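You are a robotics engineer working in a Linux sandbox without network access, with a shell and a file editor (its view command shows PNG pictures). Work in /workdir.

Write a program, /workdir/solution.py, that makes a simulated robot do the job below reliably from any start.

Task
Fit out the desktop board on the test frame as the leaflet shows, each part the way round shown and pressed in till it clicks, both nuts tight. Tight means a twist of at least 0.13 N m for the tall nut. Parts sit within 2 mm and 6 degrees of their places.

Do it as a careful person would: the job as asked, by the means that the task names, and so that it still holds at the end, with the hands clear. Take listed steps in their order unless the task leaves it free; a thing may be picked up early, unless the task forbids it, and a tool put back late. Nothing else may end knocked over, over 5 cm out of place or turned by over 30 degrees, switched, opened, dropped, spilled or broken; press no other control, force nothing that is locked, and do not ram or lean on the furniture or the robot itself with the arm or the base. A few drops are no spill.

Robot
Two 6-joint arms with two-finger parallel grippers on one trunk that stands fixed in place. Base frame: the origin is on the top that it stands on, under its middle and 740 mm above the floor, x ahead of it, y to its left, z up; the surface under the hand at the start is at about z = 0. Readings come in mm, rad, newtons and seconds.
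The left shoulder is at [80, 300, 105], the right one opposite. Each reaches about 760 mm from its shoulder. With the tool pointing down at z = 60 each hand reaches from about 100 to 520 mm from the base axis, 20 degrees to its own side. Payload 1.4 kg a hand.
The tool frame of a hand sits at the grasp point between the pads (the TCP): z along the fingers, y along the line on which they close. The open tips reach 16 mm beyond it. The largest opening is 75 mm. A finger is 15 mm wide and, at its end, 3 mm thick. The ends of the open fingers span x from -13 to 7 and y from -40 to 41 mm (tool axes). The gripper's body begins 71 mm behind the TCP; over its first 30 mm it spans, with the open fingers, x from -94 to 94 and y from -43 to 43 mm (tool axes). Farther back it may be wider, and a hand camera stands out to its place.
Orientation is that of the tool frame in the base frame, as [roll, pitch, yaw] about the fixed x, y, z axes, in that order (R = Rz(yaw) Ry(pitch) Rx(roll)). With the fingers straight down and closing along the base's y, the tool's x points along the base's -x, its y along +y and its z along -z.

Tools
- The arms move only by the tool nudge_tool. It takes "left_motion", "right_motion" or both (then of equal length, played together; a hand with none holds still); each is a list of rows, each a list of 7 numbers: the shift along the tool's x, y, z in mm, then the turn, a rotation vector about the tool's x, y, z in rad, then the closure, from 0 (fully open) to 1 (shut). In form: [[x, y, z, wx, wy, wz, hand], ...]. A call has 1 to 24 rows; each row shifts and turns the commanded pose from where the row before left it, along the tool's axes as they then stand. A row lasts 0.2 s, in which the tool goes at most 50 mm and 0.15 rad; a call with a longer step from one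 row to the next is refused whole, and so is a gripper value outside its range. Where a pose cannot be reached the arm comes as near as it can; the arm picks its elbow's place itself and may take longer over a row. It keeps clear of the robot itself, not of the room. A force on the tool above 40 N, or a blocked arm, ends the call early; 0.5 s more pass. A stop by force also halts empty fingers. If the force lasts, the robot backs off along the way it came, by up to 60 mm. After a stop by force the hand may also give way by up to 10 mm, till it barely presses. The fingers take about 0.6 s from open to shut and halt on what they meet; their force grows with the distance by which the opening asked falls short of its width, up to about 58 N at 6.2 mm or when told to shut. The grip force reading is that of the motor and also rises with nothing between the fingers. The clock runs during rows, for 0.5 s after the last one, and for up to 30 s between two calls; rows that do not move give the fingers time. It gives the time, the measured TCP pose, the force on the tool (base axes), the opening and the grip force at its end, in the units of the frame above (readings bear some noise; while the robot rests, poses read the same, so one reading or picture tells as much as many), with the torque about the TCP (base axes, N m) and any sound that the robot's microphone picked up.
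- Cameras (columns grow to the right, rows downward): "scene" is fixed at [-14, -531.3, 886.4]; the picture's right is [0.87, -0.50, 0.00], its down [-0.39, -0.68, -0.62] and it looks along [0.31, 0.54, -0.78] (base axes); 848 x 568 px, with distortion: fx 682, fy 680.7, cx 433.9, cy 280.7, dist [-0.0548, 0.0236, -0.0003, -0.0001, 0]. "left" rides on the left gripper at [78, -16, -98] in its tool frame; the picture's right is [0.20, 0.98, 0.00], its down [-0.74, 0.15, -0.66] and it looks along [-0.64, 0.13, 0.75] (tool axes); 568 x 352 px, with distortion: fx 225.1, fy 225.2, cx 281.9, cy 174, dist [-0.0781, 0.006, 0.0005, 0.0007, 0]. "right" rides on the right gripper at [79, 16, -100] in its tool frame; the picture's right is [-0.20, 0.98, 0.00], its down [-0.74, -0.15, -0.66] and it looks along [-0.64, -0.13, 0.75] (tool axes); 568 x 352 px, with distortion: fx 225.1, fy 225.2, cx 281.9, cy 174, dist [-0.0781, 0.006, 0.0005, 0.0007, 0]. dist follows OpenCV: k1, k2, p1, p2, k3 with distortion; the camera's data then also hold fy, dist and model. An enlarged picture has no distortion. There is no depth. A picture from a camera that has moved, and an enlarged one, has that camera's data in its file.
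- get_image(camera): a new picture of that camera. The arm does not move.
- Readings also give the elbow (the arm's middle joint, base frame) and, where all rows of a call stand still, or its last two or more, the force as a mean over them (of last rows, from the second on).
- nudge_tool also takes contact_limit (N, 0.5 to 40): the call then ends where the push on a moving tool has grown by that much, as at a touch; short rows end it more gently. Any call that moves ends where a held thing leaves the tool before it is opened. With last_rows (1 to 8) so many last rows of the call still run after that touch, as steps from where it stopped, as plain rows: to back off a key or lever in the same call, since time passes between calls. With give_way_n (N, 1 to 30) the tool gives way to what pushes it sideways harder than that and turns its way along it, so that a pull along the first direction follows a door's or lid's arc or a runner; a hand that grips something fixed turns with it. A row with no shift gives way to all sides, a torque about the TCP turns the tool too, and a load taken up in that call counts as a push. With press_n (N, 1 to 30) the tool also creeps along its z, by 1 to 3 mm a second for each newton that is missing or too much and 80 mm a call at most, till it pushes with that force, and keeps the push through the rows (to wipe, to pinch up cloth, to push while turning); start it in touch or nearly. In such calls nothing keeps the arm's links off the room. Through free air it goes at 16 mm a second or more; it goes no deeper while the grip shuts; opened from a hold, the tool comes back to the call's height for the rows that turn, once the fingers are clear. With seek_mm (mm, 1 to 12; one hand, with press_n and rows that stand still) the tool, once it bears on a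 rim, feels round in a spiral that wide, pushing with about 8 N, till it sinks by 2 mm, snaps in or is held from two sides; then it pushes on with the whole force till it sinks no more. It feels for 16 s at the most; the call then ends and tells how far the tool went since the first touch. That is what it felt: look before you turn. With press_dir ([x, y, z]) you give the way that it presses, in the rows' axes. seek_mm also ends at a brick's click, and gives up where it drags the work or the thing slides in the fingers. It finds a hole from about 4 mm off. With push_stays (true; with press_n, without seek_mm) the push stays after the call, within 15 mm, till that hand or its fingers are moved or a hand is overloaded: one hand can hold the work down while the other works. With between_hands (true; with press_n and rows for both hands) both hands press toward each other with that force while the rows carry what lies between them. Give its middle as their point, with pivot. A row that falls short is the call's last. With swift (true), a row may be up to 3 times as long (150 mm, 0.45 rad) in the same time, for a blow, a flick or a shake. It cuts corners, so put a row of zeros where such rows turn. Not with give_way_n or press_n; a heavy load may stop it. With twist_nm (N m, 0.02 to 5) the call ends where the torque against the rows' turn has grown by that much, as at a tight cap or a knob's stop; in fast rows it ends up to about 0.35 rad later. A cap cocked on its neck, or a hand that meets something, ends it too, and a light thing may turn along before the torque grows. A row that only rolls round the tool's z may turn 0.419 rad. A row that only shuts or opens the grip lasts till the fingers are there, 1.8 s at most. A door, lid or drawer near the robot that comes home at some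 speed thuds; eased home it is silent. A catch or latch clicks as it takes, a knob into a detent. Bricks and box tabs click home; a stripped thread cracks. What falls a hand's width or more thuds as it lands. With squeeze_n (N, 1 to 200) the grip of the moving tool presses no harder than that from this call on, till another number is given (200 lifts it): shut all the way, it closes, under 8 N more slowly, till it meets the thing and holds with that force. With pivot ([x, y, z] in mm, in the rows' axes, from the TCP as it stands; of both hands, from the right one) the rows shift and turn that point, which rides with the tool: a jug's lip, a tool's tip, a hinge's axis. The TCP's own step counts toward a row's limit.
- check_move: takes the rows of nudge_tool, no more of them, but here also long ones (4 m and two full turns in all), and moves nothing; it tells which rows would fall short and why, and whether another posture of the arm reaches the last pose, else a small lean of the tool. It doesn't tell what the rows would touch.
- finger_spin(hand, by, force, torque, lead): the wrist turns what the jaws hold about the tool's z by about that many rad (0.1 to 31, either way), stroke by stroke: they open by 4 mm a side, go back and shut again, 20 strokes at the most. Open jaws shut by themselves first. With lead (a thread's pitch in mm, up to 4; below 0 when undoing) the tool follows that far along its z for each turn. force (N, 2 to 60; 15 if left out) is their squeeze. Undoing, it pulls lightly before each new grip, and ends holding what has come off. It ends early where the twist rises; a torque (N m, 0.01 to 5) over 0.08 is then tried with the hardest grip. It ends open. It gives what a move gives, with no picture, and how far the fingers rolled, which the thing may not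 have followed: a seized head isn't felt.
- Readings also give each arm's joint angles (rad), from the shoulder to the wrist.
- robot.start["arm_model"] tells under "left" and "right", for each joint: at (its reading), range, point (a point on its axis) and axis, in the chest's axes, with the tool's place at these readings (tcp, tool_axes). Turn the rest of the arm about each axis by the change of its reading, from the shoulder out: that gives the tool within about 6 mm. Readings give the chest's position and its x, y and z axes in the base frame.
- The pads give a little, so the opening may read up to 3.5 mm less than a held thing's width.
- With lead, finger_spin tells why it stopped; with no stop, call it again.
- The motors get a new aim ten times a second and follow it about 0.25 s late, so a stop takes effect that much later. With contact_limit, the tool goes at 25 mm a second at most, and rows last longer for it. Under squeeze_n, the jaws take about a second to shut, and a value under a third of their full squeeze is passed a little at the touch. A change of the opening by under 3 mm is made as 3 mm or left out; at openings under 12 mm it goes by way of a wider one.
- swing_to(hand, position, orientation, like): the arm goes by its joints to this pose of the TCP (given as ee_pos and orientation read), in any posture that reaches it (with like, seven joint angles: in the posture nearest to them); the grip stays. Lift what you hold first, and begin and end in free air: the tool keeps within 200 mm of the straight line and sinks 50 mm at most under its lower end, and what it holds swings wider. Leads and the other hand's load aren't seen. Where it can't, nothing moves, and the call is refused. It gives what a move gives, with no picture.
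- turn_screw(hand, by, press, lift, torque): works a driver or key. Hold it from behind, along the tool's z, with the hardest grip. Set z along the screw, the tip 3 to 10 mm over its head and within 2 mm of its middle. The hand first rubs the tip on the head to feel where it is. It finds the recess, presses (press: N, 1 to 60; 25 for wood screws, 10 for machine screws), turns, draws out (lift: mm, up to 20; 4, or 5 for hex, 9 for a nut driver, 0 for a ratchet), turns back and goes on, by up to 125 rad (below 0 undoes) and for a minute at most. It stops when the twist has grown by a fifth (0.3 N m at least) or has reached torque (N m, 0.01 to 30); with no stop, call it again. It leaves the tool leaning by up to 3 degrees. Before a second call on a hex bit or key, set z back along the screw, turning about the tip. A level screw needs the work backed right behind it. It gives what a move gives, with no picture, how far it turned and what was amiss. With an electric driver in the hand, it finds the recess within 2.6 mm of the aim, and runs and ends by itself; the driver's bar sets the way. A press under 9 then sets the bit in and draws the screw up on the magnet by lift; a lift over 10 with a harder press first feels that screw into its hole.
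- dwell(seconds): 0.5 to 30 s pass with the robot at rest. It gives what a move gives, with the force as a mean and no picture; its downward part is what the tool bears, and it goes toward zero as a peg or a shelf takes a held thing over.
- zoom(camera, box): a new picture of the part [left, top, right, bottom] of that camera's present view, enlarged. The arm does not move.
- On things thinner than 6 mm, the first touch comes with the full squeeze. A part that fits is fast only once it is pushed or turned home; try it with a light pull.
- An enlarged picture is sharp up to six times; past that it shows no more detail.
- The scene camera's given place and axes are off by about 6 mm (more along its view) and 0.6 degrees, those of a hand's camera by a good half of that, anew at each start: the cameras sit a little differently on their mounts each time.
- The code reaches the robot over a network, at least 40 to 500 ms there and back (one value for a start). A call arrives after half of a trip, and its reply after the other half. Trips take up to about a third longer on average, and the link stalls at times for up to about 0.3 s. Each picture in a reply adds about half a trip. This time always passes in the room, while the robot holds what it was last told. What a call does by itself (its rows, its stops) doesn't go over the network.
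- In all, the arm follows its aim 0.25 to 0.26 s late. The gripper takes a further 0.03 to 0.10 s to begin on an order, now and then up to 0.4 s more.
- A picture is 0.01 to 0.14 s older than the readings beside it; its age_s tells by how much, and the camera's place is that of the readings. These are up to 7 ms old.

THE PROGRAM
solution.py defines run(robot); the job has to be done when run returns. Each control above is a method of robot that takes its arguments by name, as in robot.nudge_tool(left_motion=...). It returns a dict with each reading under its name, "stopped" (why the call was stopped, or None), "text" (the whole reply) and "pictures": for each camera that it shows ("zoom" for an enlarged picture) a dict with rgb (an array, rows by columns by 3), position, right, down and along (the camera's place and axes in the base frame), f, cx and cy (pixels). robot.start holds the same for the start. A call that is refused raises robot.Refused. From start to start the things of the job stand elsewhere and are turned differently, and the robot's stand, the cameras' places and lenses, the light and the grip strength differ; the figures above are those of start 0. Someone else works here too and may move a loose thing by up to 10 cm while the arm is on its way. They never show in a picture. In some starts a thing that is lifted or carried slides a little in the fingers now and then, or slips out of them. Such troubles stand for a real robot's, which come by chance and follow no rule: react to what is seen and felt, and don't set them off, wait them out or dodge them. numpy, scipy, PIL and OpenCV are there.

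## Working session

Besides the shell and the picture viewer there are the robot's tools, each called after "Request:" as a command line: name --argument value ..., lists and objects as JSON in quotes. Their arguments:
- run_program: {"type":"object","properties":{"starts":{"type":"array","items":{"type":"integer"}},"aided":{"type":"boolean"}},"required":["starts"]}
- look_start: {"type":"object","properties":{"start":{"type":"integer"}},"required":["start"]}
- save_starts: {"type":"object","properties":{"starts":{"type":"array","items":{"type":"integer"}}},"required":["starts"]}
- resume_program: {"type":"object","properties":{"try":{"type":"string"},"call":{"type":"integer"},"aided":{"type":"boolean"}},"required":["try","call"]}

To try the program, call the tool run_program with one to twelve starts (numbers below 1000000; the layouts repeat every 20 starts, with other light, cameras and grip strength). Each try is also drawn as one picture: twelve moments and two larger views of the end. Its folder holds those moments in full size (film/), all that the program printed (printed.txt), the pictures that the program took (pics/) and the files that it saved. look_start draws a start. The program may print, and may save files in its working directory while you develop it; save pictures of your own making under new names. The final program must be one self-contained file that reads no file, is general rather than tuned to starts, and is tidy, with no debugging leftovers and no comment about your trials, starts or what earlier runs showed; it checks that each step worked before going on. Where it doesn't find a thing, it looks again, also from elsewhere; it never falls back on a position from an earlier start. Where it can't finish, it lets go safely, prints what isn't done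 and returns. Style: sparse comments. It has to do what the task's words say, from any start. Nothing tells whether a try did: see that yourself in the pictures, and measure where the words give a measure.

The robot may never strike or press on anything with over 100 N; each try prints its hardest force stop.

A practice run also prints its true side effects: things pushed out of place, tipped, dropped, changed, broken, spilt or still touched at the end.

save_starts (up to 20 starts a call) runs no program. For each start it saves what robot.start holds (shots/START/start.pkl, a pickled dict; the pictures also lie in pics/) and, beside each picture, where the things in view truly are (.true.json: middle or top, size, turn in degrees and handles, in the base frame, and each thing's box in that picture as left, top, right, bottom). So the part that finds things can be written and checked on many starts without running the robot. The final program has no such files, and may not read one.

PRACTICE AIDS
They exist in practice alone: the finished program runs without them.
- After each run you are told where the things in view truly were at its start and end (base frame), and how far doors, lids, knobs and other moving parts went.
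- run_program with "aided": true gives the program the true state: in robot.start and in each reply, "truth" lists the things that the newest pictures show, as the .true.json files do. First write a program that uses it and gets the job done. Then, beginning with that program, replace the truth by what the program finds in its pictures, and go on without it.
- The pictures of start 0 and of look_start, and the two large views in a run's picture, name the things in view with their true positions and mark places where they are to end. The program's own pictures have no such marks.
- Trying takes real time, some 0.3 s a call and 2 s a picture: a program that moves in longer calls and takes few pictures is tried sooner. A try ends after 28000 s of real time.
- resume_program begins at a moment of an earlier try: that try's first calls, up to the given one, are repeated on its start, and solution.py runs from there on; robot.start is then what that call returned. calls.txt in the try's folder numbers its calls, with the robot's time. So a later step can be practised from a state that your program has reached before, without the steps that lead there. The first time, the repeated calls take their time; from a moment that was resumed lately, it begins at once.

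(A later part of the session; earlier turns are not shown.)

```bash
cd /workdir; cat src/a_geom.py src/b_models.py src/c_parts.py
```

```text
"""Fits out the desktop board: model-based vision, self-calibration, planned grips and felt presses."""
import itertools
import re
from contextlib import suppress
from functools import lru_cache

import cv2
import numpy as np
from scipy.optimize import least_squares
from scipy.spatial import cKDTree
from scipy.spatial.distance import cdist
from scipy.spatial.transform import Rotation

PI = np.pi
EX, EY, EZ = np.eye(3)


# ---------------------------------------------------------------- geometry

def spin(axis, a):
    """The turns by angles a about a main axis."""
    a, (i, j) = np.asarray(a, float), ((1, 2), (2, 0), (0, 1))[axis]
    R = np.zeros(a.shape + (3, 3))
    R[..., axis, axis] = 1
    R[..., i, i] = R[..., j, j] = np.cos(a)
    R[..., j, i] = np.sin(a)
    R[..., i, j] = -R[..., j, i]
    return R


def rx(a):
    return spin(0, a)


def ry(a):
    return spin(1, a)


def rz(a):
    return spin(2, a)


def pose(R, p=(0, 0, 0)):
    T = np.zeros(np.broadcast_shapes(np.shape(R)[:-2], np.shape(p)[:-1]) + (4, 4))
    T[..., :3, :3], T[..., :3, 3], T[..., 3, 3] = R, p, 1
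    return T


def shift(*p):
    return pose(np.eye(3), p[0] if len(p) == 1 else p)


def inv(T):
    R = np.swapaxes(T[..., :3, :3], -1, -2)
    return pose(R, -(R @ T[..., :3, 3:])[..., 0])


def app(T, P):
    return np.asarray(P, float) @ T[:3, :3].T + T[:3, 3]


def rmat(v):
    return cv2.Rodrigues(np.array(v, float))[0]


def rvec(R):
    s = np.array([R[2, 1] - R[1, 2], R[0, 2] - R[2, 0], R[1, 0] - R[0, 1]]) / 2
    c, n = (R[0, 0] + R[1, 1] + R[2, 2] - 1) / 2, np.linalg.norm(s)
    if c < -0.9:
        return Rotation.from_matrix(R[:3, :3]).as_rotvec()
    return s * np.arctan2(n, c) / n if n > 1e-12 else s


def step(x):
    return pose(rmat(x[3:6]), x[:3])


def twist(T):
    return np.r_[T[:3, 3], rvec(T)]


def rigid(T):
    """A pose freed of rounding errors."""
    return step(twist(T))


def norm(v):
    return float(np.linalg.norm(v))


def unit(v):
    return np.asarray(v, float) / max(norm(v), 1e-12)


def angle(a, b):
    return float(np.arccos(np.clip(unit(a) @ unit(b), -1, 1)))


def swing(a, b):
    """The shortest turn that takes direction a to b."""
    axis = np.cross(a, b)
    if norm(axis) < 1e-9:
        axis = np.cross(a, EX if abs(unit(a)[0]) < 0.9 else EY)
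    return rmat(unit(axis) * angle(a, b))


def turned(T, R, about):
    """Pose T turned by R (outer axes) about an outer point."""
    return pose(R, about - R @ about) @ T


def gap(A, B):
    return norm(A[:3, 3] - B[:3, 3]), norm(rvec(inv(A) @ B))


def blend(A, B, t):
    return pose(A[:3, :3] @ rmat(t * rvec(inv(A) @ B)), A[:3, 3] + t * (B[:3, 3] - A[:3, 3]))


# ---------------------------------------------------------------- solids

def loft(low, high, colour, top=None, round_=False, faint=False):
    """A convex solid between two polygons. Faint solids hide things but give no edges."""
    return [(np.array(low, float), np.array(high, float), colour, top or colour, round_, faint)]


def prism(outline, a0, a1, colour, axis=2, **style):
    return loft(np.insert(np.array(outline, float), axis, a0, 1), np.insert(np.array(outline, float), axis, a1, 1),
                colour, **style)


def block(x0, x1, y0, y1, z0, z1, colour, **style):
    return prism([(x0, y0), (x1, y0), (x1, y1), (x0, y1)], z0, z1, colour, **style)


def box(x, y, sx, sy, z0, z1, colour, **style):
    return block(x - sx / 2, x + sx / 2, y - sy / 2, y + sy / 2, z0, z1, colour, **style)


def ring(x, y, d, n=20):
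    a = np.arange(n) * 2 * PI / n
    return np.c_[x + d / 2 * np.cos(a), y + d / 2 * np.sin(a)]


def rod(x, y, d, z0, z1, colour, n=20, **style):
    return prism(ring(x, y, d, n), z0, z1, colour, round_=n > 8, **style)


def rounded(x, y, sx, sy, r):
    return [(x + np.sign(np.cos(a)) * (sx / 2 - r) + r * np.cos(a + d),
             y + np.sign(np.sin(a)) * (sy / 2 - r) + r * np.sin(a + d))
            for a in PI / 4 + np.arange(4) * PI / 2 for d in np.linspace(-PI / 4, PI / 4, 4)]


def taper(low, high, z0, z1, colour):
    return loft(np.insert(low, 2, z0, 1), np.insert(high, 2, z1, 1), colour, round_=True)


def wall(axis, a0, a1, inner, outer, z0, z1, bevel, colour, **style):
    """A wall along x (axis 0) or y, bevelled at the top of its inner side."""
    s = np.sign(outer - inner)
    return prism([(inner, z0), (outer, z0), (outer, z1), (inner + s * bevel, z1), (inner, z1 - bevel)],
                 a0, a1, colour, axis, **style)


def slab(outline, y0, y1, colour, **style):
    return prism(outline, y0, y1, colour, 1, **style)


def pocket(x, y, sx, sy, ix, iy, z0, z1, bevel, colour, **style):
    return sum((wall(0, x - sx / 2, x + sx / 2, y + s * iy / 2, y + s * sy / 2, z0, z1, bevel, colour, **style)
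                + wall(1, y - sy / 2, y + sy / 2, x + s * ix / 2, x + s * sx / 2, z0, z1, bevel, colour, **style)
                for s in (-1, 1)), [])


class Shape:
    """A union of convex solids, with its faces and edges. A shiny one shows no reliable colours."""

    def __init__(self, solids, shiny=False):
        self.solids, self.shiny = solids, shiny
        V, N, D, colours, E, faces, smooth, spans = [], [], [], [], [], [], [], []
        v0 = f0 = 0
        for low, high, colour, top, round_, faint in solids:
            n, P = len(low), np.vstack([low, high])
            i, j = np.arange(n), (np.arange(n) + 1) % n
            normals = np.vstack([np.cross(high[j] - low[i], high[i] - low[j]),
                                 np.cross(low[n // 3] - low[0], low[2 * n // 3] - low[0]),
                                 np.cross(high[n // 3] - high[0], high[2 * n // 3] - high[0])])
            points = np.vstack([(low[i] + low[j] + high[i] + high[j]) / 4, low.mean(0), high.mean(0)])
            normals *= np.sign(np.sum(normals * (points - P.mean(0)), 1))[:, None]
            normals /= np.maximum(np.linalg.norm(normals, axis=1), 1e-12)[:, None]
            V.append(P)
            N.append(normals)
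            D.append(np.sum(normals * points, 1))
            colours += [colour] * (n + 1) + [top]
            if not faint:
                E.append(v0 + np.vstack([np.c_[i, j], np.c_[i, j] + n, np.c_[j, j + n]]))
                faces.append(f0 + np.vstack([np.c_[i, 0 * i + n], np.c_[i, 0 * i + n + 1], np.c_[i, j]]))
                smooth += [False] * (2 * n) + [round_] * n
            spans.append((v0, v0 + 2 * n, f0, f0 + n + 2))
            v0, f0 = v0 + 2 * n, f0 + n + 2
        self.V, self.N, self.D = np.vstack(V), np.vstack(N), np.concatenate(D)
        self.colours = np.array(colours, float)
        self.E = np.vstack(E) if E else np.zeros((0, 2), int)
        self.faces = np.vstack(faces) if E else np.zeros((0, 2), int)
        self.smooth = np.array(smooth, bool)
        self.spans = np.array(spans)
        self.starts = self.spans[:, 0]
        self.lows, self.highs = np.minimum.reduceat(self.V, self.starts), np.maximum.reduceat(self.V, self.starts)
        self.low, self.high = self.V.min(0), self.V.max(0)
        self.centre, self.radius = (self.low + self.high) / 2, norm(self.high - self.low) / 2

    @lru_cache(maxsize=64)
    def cloud(self, spacing):
        """Points all over the surface."""
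        points = []
        for low, high, *_ in self.solids:
            for i in range(len(low)):
                a, b, c, d = low[i], low[i - 1], high[i], high[i - 1]
                for p, q, r, s in (a, b, c, d), (a, b, *[low.mean(0)] * 2), (c, d, *[high.mean(0)] * 2):
                    u = np.linspace(0, 1, int(max(norm(q - p), norm(s - r)) / spacing) + 2)[:, None, None]
                    v = np.linspace(0, 1, int(max(norm(r - p), norm(s - q)) / spacing) + 2)[:, None]
                    points.append(((p + u * (q - p)) * (1 - v) + (r + u * (s - r)) * v).reshape(-1, 3))
        points = np.vstack(points)
        points = points[np.argsort(-np.linalg.norm(points - self.centre, axis=1))]
        return points[np.unique(np.round(points / spacing), axis=0, return_index=True)[1]]

    def distance(self, P, reach):
        """How near points P come, up to reach; below zero if one lies inside."""
        P = P[np.all((P > self.low - reach) & (P < self.high + reach), 1)]
        if not len(P):
            return reach
        spans = self.spans[np.all((self.lows < P.max(0) + reach) & (self.highs > P.min(0) - reach), 1), 2:]
        if not len(spans):
            return reach
        counts = spans[:, 1] - spans[:, 0]
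        firsts = np.cumsum(counts) - counts
        faces = np.arange(counts.sum()) + np.repeat(spans[:, 0] - firsts, counts)
        return min(reach, float(np.maximum.reduceat(P @ self.N[faces].T - self.D[faces], firsts, 1).min()))


def clearance(P, scene, reach):
    """How near points P come to a scene, a list of shapes with their poses."""
    low, high = P.min(0), P.max(0)
    for shape, T in scene:
        centre = app(T, shape.centre)
        if norm(centre - np.clip(centre, low, high)) < shape.radius + reach:
            reach = min(reach, shape.distance((P - T[:3, 3]) @ T[:3, :3], max(reach, 0.0)))
    return reach


# ---------------------------------------------------------------- models
# The world frame sits on the middle of the board's top, with the robot's axes. Millimetres throughout.

TABLE_Z, MAT_Z = -29.5, -21.5
BLUE, GREEN, MAT, PINK = (.27, .43, .66), (.33, .58, .36), (.45, .64, .51), (.9, .68, .72)
RED, ORANGE, YELLOW, GOLD = (.85, .28, .24), (.9, .6, .2), (.95, .75, .2), (.85, .75, .42)
WHITE, CREAM, STEEL, GREY = (.9, .88, .85), (.88, .85, .72), (.75, .73, .7), (.62, .62, .63)
SLATE, BROWN, DARK, BLACK = (.47, .46, .45), (.4, .3, .22), (.27, .27, .28), (.14, .14, .14)
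CORNERS = list(itertools.product((-1, 1), repeat=2))
CPU_X, CPU_Y, STUD_Y = 8, -18, (-58, 22)
MAT_X, MAT_SIZE = -10, (280, 760)


def board_model():
    solids = prism(rounded(0, 0, 170, 202, 3), -1.6, 0, BLUE, round_=True)
    solids += prism(rounded(0, 0, 200, 236, 7.5), -18.2, -10.7, GREY, round_=True)
    solids += box(CPU_X, CPU_Y, 43.8, 43.8, 0, 4, DARK) + box(CPU_X, CPU_Y, 31, 31, 4, 4.05, GOLD)
    for u, v in CORNERS:
        solids += wall(0, CPU_X + u * 10.1, CPU_X + u * 21.9, CPU_Y + v * 19, CPU_Y + v * 21.9, 4, 6.6, 1.2, DARK)
        solids += wall(1, CPU_Y + v * 10.1, CPU_Y + v * 21.9, CPU_X + u * 19, CPU_X + u * 21.9, 4, 6.6, 1.2, DARK)
        solids += rod(80 * u, 96 * v, 5.3, 0, 0.6, STEEL, 12)
    solids += prism([(-22, 12), (-12.8, 12), (-22, 2.8)], 0, 0.05, ORANGE) + box(30, -80.5, 10, 3, 0, 0.05, ORANGE)
    for y in STUD_Y:
        solids += rod(CPU_X, y, 7, 0, 7.5, STEEL, 12, faint=True) + rod(CPU_X, y, 4, 7.5, 18.7, STEEL, 12)
        solids += taper(ring(CPU_X, y, 4, 12), ring(CPU_X, y, 2.2, 12), 18.7, 19.9, STEEL)
    for x in -46, -71:
        solids += box(x, -24, 1.8, 133.4, 0, 1, DARK, faint=True)
        for s in -1, 1:
            solids += wall(1, -90.7, 42.7, x + s * 0.9, x + s * 3.5, 0, 7.45, 1.2, WHITE)
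            solids += wall(0, x - 3.45, x + 3.45, s * 66.7 - 24, s * 72.85 - 24, 0, 17.1, 2.7, CREAM)
    for *size, height, colour in ((8, 66, 89.4, 7.2, 85, 1.95, 9.6, ORANGE), (38, 92, 29.5, 7.2, 24.5, 1.95, 9.6, WHITE),
                                  (68, 25, 8.55, 14.5, 4.6, 10.5, 9.1, CREAM), (30, -90, 56, 14, 51.3, 9.4, 11.05, WHITE),
                                  (68, -38, 8.6, 16, 5.3, 12.7, 12.5, (.5, .55, .6))):
        solids += pocket(*size, 0, height, 1.2, colour) + box(*size[:2], *size[4:], 0, 2, DARK, faint=True)
    solids += box(-52, 84, 22, 22, 0, 4.45, WHITE)
    for y in range(-44, 7, 10):
        solids += box(44, y, 7.6, 7.6, 0, 5.5, SLATE)
    for x, y in (52, 44), (42, 44), (72, -6), (56, -68), (46, -68):
        solids += rod(x, y, 6.5, 0, 7.55, (.5, .58, .7), 12, top=WHITE)
    for x, y in (53.2, 16.9), (28.6, 41.6), (-69.8, 86.3), (70.7, 79.1):
        solids += box(x, y, 7.1, 7.1, 0, 0.8, DARK)
    return solids


def bench_model():
    """The mat with the test frame's foot and the holders."""
    solids = prism(rounded(MAT_X, 0, *MAT_SIZE, 8), TABLE_Z, MAT_Z, BROWN, top=MAT, round_=True)
    solids += box(0, 0, 208, 246, MAT_Z, -17.5, DARK, faint=True)
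    for u, v in CORNERS:
        solids += box(91 * u, 123 * v, 33, 8, MAT_Z, -12, DARK, faint=True)
    for *size, top in ((15, 250, 19.4, 145.6, 8.2, 133.9, -8.4), (-35, 250, 19.4, 145.6, 8.2, 133.9, -8.4),
                       (60, -315, 63.5, 21.5, 51.4, 9.3, -13), (-70, -315, 17.3, 24.7, 5.3, 12.5, -12.5),
                       (-70, -245, 16.6, 22.5, 4.6, 10.6, -14.5)):
        solids += pocket(*size, MAT_Z, top, 0.5, PINK)
    for *size, top in ((20, -180, 96, 14, -14.5), (10, -187, 50, 7.5, -8.3), (60, -250, 37, 14, -14.5),
                       (-95, 175, 24, 24, -13.5)):
        solids += box(*size, MAT_Z, top, PINK, faint=True)
    for y in 250, 305:
        solids += rod(-95, y, 3.3, MAT_Z, -9.5, STEEL, 12)
    return solids + box(-137.2, 317, 14.1, 82, MAT_Z, MAT_Z + 0.05, CREAM, faint=True)


def room_model():
    """The table, and the space behind the mat where the leaflet stands."""
    return (block(-600, 600, -900, 900, TABLE_Z - 200, TABLE_Z, SLATE, faint=True),
            slab([(150, TABLE_Z), (600, TABLE_Z), (600, 250), (240, 250)], -900, 900, WHITE, faint=True))


def stand_model():
    """The robot's own fixed parts, in its base frame."""
    solids = rod(15, 0, 150, 0, 90, GREY, 8, faint=True) + rod(15, 0, 80, 90, 900, GREY, 8, faint=True)
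    for y in -300, 300:
        solids += box(60, y, 76, 205, 0, 22, DARK, faint=True) + rod(60, y, 100, 22, 135, DARK, 8, faint=True)
    return solids


FINGER = ((16, 6, -4.6, 0, 2.6), (8, 6.5, -12.2, 0, 3.9), (-2, 6.5, -20.8, 0.1, 5.55), (-14, 6.5, -31.9, 0.95, 8.15),
          (-28, 6.5, -44.1, 1.7, 14.15), (-42, 6.5, -62.7, 2.85, 19.9), (-52, 6.5, -95, 3, 25), (-67, 6.5, -95, 3, 25))
TIP = FINGER[0][0]


def finger_model(side, opening, sweep=0.0):
    cuts = [[(x, side * (opening / 2 + y), z)
             for x, y in ((front, inner), (back, inner), (back, outer + sweep), (front, outer + sweep))]
            for z, front, back, inner, outer in FINGER]
    return sum((loft(a, b, BLACK, faint=b[0][2] < -42) for a, b in zip(cuts, cuts[1:])), [])


def body_model(side):
    y = 16 * side
    return (block(-95, 14, -47, 47, -86, -59, BLACK, faint=True) + rod(-44, 0, 62, -145, -86, BLACK, 8, faint=True)
            + block(-97, -73, -22, 22, -112, -86, BLACK, faint=True)
            + block(-15, 75, min(y, 0) - 6, max(y, 0) + 6, -122, -108, BLACK, faint=True)
            + block(73, 105, y - 16, y + 16, -127, -91, BLACK, faint=True))


@lru_cache(maxsize=256)
def hand_model(side, opening, own=False, slack=0.0):
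    """A gripper in its tool frame, with the room it takes to open by slack; for its own camera, without the camera."""
    return Shape(finger_model(-1, opening, slack / 2) + finger_model(1, opening, slack / 2)
                 + body_model(side)[:1 if own else None])


def finger_cloud():
    finger = Shape(finger_model(1, 0))
    return np.vstack([P[(P[:, 2] > z0) & (P[:, 2] <= z1)] for P, z0, z1 in (
        (finger.cloud(2.5), 4, 99), (finger.cloud(5), -25, 4), (finger.cloud(11), -99, -25))])


BOARD, BENCH, STAND = Shape(board_model()), Shape(bench_model()), Shape(stand_model())
TABLE, BACKDROP = map(Shape, room_model())
FIXTURES, HOLDERS = Shape(BOARD.solids + BENCH.solids), Shape(BENCH.solids[1:])
FINGER_CLOUD, BODY_CLOUD = finger_cloud(), {side: Shape(body_model(side)).cloud(14) for side in (-1, 1)}
HERE = np.eye(4)


def hand_cloud(side, opening):
    finger = FINGER_CLOUD + opening / 2 * EY
    return np.vstack([finger, finger * [1, -1, 1], BODY_CLOUD[side]])


def ground(x, y):
    on_mat = (abs(x - MAT_X) < MAT_SIZE[0] / 2) & (abs(y) < MAT_SIZE[1] / 2)
    return np.select([(abs(x) < 87) & (abs(y) < 103), (abs(x) < 102) & (abs(y) < 120), on_mat], [2, -8, MAT_Z], TABLE_Z)


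# ---------------------------------------------------------------- parts
# A part's frame has the axes that it has when fitted, and sits at the middle of its foot.

UP, DOWN, FACES, ENDS = np.eye(3), rx(PI), [rx(PI / 2), rx(-PI / 2)], [ry(PI / 2), ry(-PI / 2)]
LEVEL = rz(np.arange(12) * PI / 12)[..., 0]


class Grip:
    """A way to hold a part: the tool's pose G in its frame, the width between the pads, and the opening of a miss."""

    def __init__(self, G, width, cost, fits, empty, plain=None):
        self.G, self.width, self.cost, self.fits, self.empty, self.plain = G, width, cost, fits, empty, plain or self

    def moved(self, G):
        return Grip(G, self.width, self.cost, self.fits, self.empty, self.plain)


def pinches(point, axes, width, reaches=(8, 4.5), cost=0.0, fits=False, least=None):
    """Grips from all round a closing axis, whose fingertips reach so far beyond the point."""
    grips = []
    for y, k, reach, flip in itertools.product(np.reshape(axes, (-1, 3)), range(24), reaches, (1, -1)):
        z = rmat(y * k * PI / 12) @ (EY if y[2] else -EZ)
        G = pose(np.c_[np.cross(flip * y, z), flip * y, z], point) @ shift(1, 0, reach - TIP)
        grips.append(Grip(G, width, cost + 0.08 * (reaches[0] - reach), fits, 0.7 * (least or width) - 2))
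    return grips


class Part:
    """A thing to fit, at one of its seats; its foot meets the socket entry mm above the seat.

    It looks alike when turned about z by one of its turns. Rests are the ways it may lie, tumbles further ways after
    a fall, and holders where it may stand.
    It is pushed in with up to first_push N as it is carried, and then in its holds or, without any, on its top.
    """
    name, solids, grips, seats, rests, tumbles, holders, holds = "", [], [], [], [UP], [], [], []
    turns, entry, lean, drop, rolls, shiny, snaps, first_push = 1, 0.0, 0.7, 0.0, [0], False, True, 36

    def __init__(self):
        self.shape, self.twins = Shape(self.solids, self.shiny), pose(rz(np.arange(self.turns) * 2 * PI / self.turns))
        self.T = self.spread = self.seat = self.holder = self.in_hand = self.grip = None
        self.sole = self.shape.V[self.shape.V[:, 2] < 0.1] * (self.turns < 8)
        self.guesses, self.clicks, self.pushes, self.source = [], 0, 0, None
        self.lost = self.planted = self.done = False

    def above(self, height):
        return self.seat @ shift(0, 0, height)

    @property
    def now(self):
        return self.T if self.holder is None else self.holder.tool @ self.in_hand

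    def offset(self):
        """How far the foot is beside its seat and above it, and how much the part leans."""
        T = max((inv(self.seat) @ self.T @ twin for twin in self.twins), key=lambda T: T[0, 0])
        miss = app(T, self.sole) - self.sole
        return np.hypot(miss[:, 0], miss[:, 1]).max(), miss[:, 2].max(), angle(T[:3, 2], EZ)

    def snug(self):
        """The pose that the part has at its height if it is in its socket, and its spread: its foot cannot move aside."""
        pivot = np.eye(6)
        pivot[:3, 3:] = np.cross(np.eye(3), -self.shape.centre)
        return self.above((self.T - self.seat)[2, 3]), pivot * [0.25, 0.25, 2.5, 0.015, 0.015, 0.004]

    def entered(self):
        aside, above, lean = self.offset()
        return aside < 1.7 and above < self.entry - 0.7 and lean < 0.14

    def outline(self, T=None):
        return app(self.now if T is None else T, self.shape.cloud(self.shape.radius / 2))


class Processor(Part):
    name, seats, holders, entry, tumbles = "processor", [(CPU_X, CPU_Y, 4)], [(-95, 175, -13.5)], 2.6, [DOWN]
    solids = (prism([(-18.75, -18.75), (18.75, -18.75), (18.75, 18.75), (-12.75, 18.75), (-18.75, 12.75)], 0, 1.4, GREEN)
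              + prism([(-12.75, 18.75), (-18.75, 12.75), (-18.75, 7.75), (-7.75, 18.75)], 1.4, 1.45, ORANGE)
              + prism(rounded(1, -1, 28.1, 28.1, 3), 1.4, 3.95, STEEL, round_=True))
    grips, drop, snaps, first_push = [], 2.0, False, 0
    for reach, cost in (1.6, 0), (0.7, 0.6), (0.2, 1.6):
        grips += pinches((0, 0, 0.6), [EX, EY], 37.5, (reach,), cost, True, 28)


class Cooler(Part):
    name, seats, turns, entry, snaps, first_push = "cooler", [(CPU_X, CPU_Y, 8.2)], 2, 11, False, 14
    tumbles = [DOWN, ry(PI / 2), rx(1.0)]
    solids = box(0, 0, 54, 54, 0, 30, STEEL, top=GREY) + box(0, 0, 16, 94, 0.15, 3.05, STEEL)
    for y in -40, 40:
        solids += rod(0, y, 5.1, 3.05, 3.1, DARK, 12)
    for u, v in CORNERS:
        solids += box(22.6 * u, 26.2 * v, 8.6, 1.5, 30, 34, DARK) + box(26.2 * u, 22.6 * v, 1.5, 8.6, 30, 34, DARK)
    grips = pinches((0, 0, 23), EX, 54, (7,), fits=True) + pinches((0, 0, 23), EY, 54, (7,), 0.3, True)


class Nut(Part):
    name, seats, turns, entry, lean, shiny = "nut", [(CPU_X, y, 11.2) for y in STUD_Y], 24, 8.7, 0.2, True
    rests, holders, first_push = [ry(1.5), ry(1.25), ry(1.8), UP, DOWN], [(-95, y, MAT_Z) for y in (250, 305)], 0
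    solids = rod(0, 0, 11, 0, 32, STEEL) + rod(0, 0, 17.8, 32, 43.9, STEEL) + rod(0, 0, 4.7, -0.05, 43.95, DARK, 12)
    grips = pinches((0, 0, 38), LEVEL, 17.8, (7, 4.5), fits=True)
    for z in 22, 13, 5:
        grips += pinches((0, 0, z), LEVEL, 11, (8, 4.5, 3), (22 - z) / 30)


class Fan(Part):
    name, seats, turns, entry, first_push, tumbles = "fan", [(CPU_X, CPU_Y, 38.2)], 4, 3.8, 22, [DOWN, rx(PI / 2)]
    solids = (prism(rounded(0, 0, 50, 50, 3), 0, 15, BLACK, top=(.2, .2, .2), round_=True)
              + rod(0, 0, 46.8, 15, 15.03, BLACK, 28) + rod(0, 0, 19.1, 15, 15.06, RED))
    grips = pinches((0, 0, 9.5), [EX, EY], 50, (5.5, 3), fits=True)


class Memory(Part):
    name, seats, entry, first_push = "memory stick", [(-46, -24, 1.5), (-71, -24, 1.5)], 15.6, 14
    rests, tumbles, holders = ENDS, [DOWN], [(x, 250, MAT_Z) for x in (15, -35)]
    holds = [pinches((0, y, 24), EX, 6.6, (7,)) for y in (-53, 53)]
    solids = (box(0, 0, 1.3, 133, 0, 31, GREEN) + box(0, 0, 6.6, 126, 7.3, 32, RED)
              + box(0, 37, 5.5, 38.2, 32, 32.05, WHITE) + box(0, 37, 6.7, 38.2, 13.2, 27.1, WHITE))
    grips = pinches((0, 0, 24), EX, 6.6, (8, 5), fits=True) + pinches((0, 0, 16), EZ, 32, (4,), 1.0)
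    for y in -35, 35:
        grips += pinches((0, y, 24), EX, 6.6, (8,), 0.4) + pinches((0, y, 16), EZ, 32, (4, 2.5), 1.2)


class Power(Part):
    name, seats, rests, holders, entry = "power module", [(30, -90, 2)], [UP] + FACES, [(60, -315, MAT_Z)], 9
    solids = (prism([(-25.5, -4.2), (25.5, -4.2), (25.5, 4.2), (-21.8, 4.2), (-25.5, 0.5)], 0, 9.25, WHITE)
              + box(0, 0, 52, 11.2, 9.25, 15, WHITE) + block(-23, 23, -5.35, -1.2, 15, 37.9, BLACK)
              + prism(rounded(0, 2.6, 40.4, 5.3, 2.2), 15, 35.9, ORANGE, round_=True))
    grips = (pinches((0, 0, 28), EY, 10.6, (8,), fits=True) + pinches((0, -3, 28), EX, 46, (6, 2.5), 0.5, True)
             + pinches((0, 0, 9), EX, 52, (7, 4, 2.5), 0.2))
    for x in -15, 15:
        grips += pinches((x, 0, 9), EY, 11, (6,), 0.4) + pinches((x, -2.5, 19), EZ, 38, (6, 2.5), 0.8)
    holds = [[grip for grip in grips if grip.fits]]


class Boot(Part):
    name, seats, rests, holders, turns, entry = "boot stick", [(68, -38, 3)], ENDS[:1], [(-70, -315, MAT_Z)], 2, 9.5
    tumbles, waist, cap = FACES[:1], rounded(0, 0, 9, 18, 2.9), rounded(0, 0, 6.6, 15.6, 1.7)
    solids = (box(0, 0, 4.55, 12, 0, 9.9, STEEL) + taper(cap, waist, 9.9, 11.1, YELLOW)
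              + taper(waist, waist, 11.1, 46.75, YELLOW) + taper(waist, cap, 46.75, 48, YELLOW))
    grips = (pinches((0, 0, 39), EX, 9, (8,), fits=True) + pinches((0, 0, 39), EY, 18, (8, 3.5), 0.3, True)
             + pinches((0, 0, 18), EX, 9, cost=0.3) + pinches((0, 0, 18), EY, 18, (8, 3.5), 0.3))
    holds = [[grip for grip in grips if grip.fits]]


class Beeper(Part):
    name, seats, holders, turns, entry = "beeper", [(68, 25, 2)], [(-70, -245, MAT_Z)], 2, 7
    rests = [ry(lean) @ rz(roll) for lean in (1.35, 1.57, 1.9) for roll in (0, 0.8, 1.6, 2.4)] + [UP, DOWN]
    rolls = np.arange(4) * PI / 4
    solids = box(0, 0, 4, 9.9, 0, 11.6, BLACK) + rod(0, 0, 12, 11.6, 22.5, BLACK) + rod(0, 0, 2.5, 22.5, 22.55, WHITE, 12)
    grips = (pinches((0, 0, 17.5), LEVEL, 12, (4.5,), fits=True) + pinches((0, 0, 17.5), LEVEL, 12, (3,), 0.2)
             + pinches((0, 0, 4.3), LEVEL, 10.8, (4, 2.5), 0.2, least=4))


class Graphics(Part):
    name, seats, rests, holders, entry = "graphics card", [(8, 66, 2.5)], FACES, [(20, -180, MAT_Z)], 7.1
    solids = (block(-42, 28.6, -0.8, 0.8, 0, 5.4, GOLD) + block(31.4, 42, -0.8, 0.8, 0, 5.4, GOLD)
              + box(0, 0, 84, 1.6, 5.4, 7.8, GREEN) + block(-72.2, 68, -0.8, 0.8, 7.8, 60, GREEN)
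              + block(-44.4, 27.7, -10.7, -0.8, 14, 56.7, BLACK) + block(56, 68, -9.2, -0.8, 19.7, 45.8, BLUE)
              + block(68, 69.3, -15.3, 1.2, 7.9, 67.7, STEEL))
    grips = pinches((0, -4.95, 49), EY, 11.5, (8,), fits=True) + pinches((-8, -4.95, 21), EY, 11.5, (8,), 0.3)
    for x in -28, -8, 15:
        grips += pinches((x, 0, 30), EZ, 60, (6, 3), 0.6) + pinches((x, -7, 35.3), EZ, 42.7, (4.5,), 0.3)
    for x in -58, 42:
        grips += pinches((x, 0, 50), EY, 1.6, (8,), 1.0)
    grips += pinches((-57, 0, 33.9), EZ, 52.2, (6, 3), 1.8)
    holds = [pinches((x, -4.95, 49), EY, 11.5, (8,)) for x in (-28, 20)]


class Tester(Part):
    name, seats, rests, holders, entry = "test card", [(38, 92, 2.7)], FACES, [(60, -250, MAT_Z)], 7.2
    solids = (block(-12, 2.75, -0.8, 0.8, 0, 5.2, GOLD) + block(5.3, 12, -0.8, 0.8, 0, 5.2, GOLD)
              + box(0, 0, 24, 1.6, 5.2, 7.75, RED) + slab(rounded(-2, 31.6, 56, 47.7, 2), -0.8, 0.8, RED, round_=True)
              + block(-16, 12, -7.1, -0.8, 33.7, 52.5, BLACK) + block(-12, 8, -2, -0.8, 12.3, 28.2, BLACK))
    grips = (pinches((0, -3.15, 45), EY, 7.9, (8,), fits=True) + pinches((-2, -0.6, 20), EY, 2.8, (7,), 0.4)
             + pinches((-4, 0, 27.7), EZ, 55.5, (5, 2.5), 1.0))
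    for z in 18, 32:
        grips += pinches((-2, 0, z), EX, 56, (5, 2.5), 0.6)
    holds = [[grip for grip in grips if grip.fits]]


KINDS = Processor, Cooler, Nut, Nut, Fan, Memory, Memory, Power, Boot, Beeper, Graphics, Tester
```

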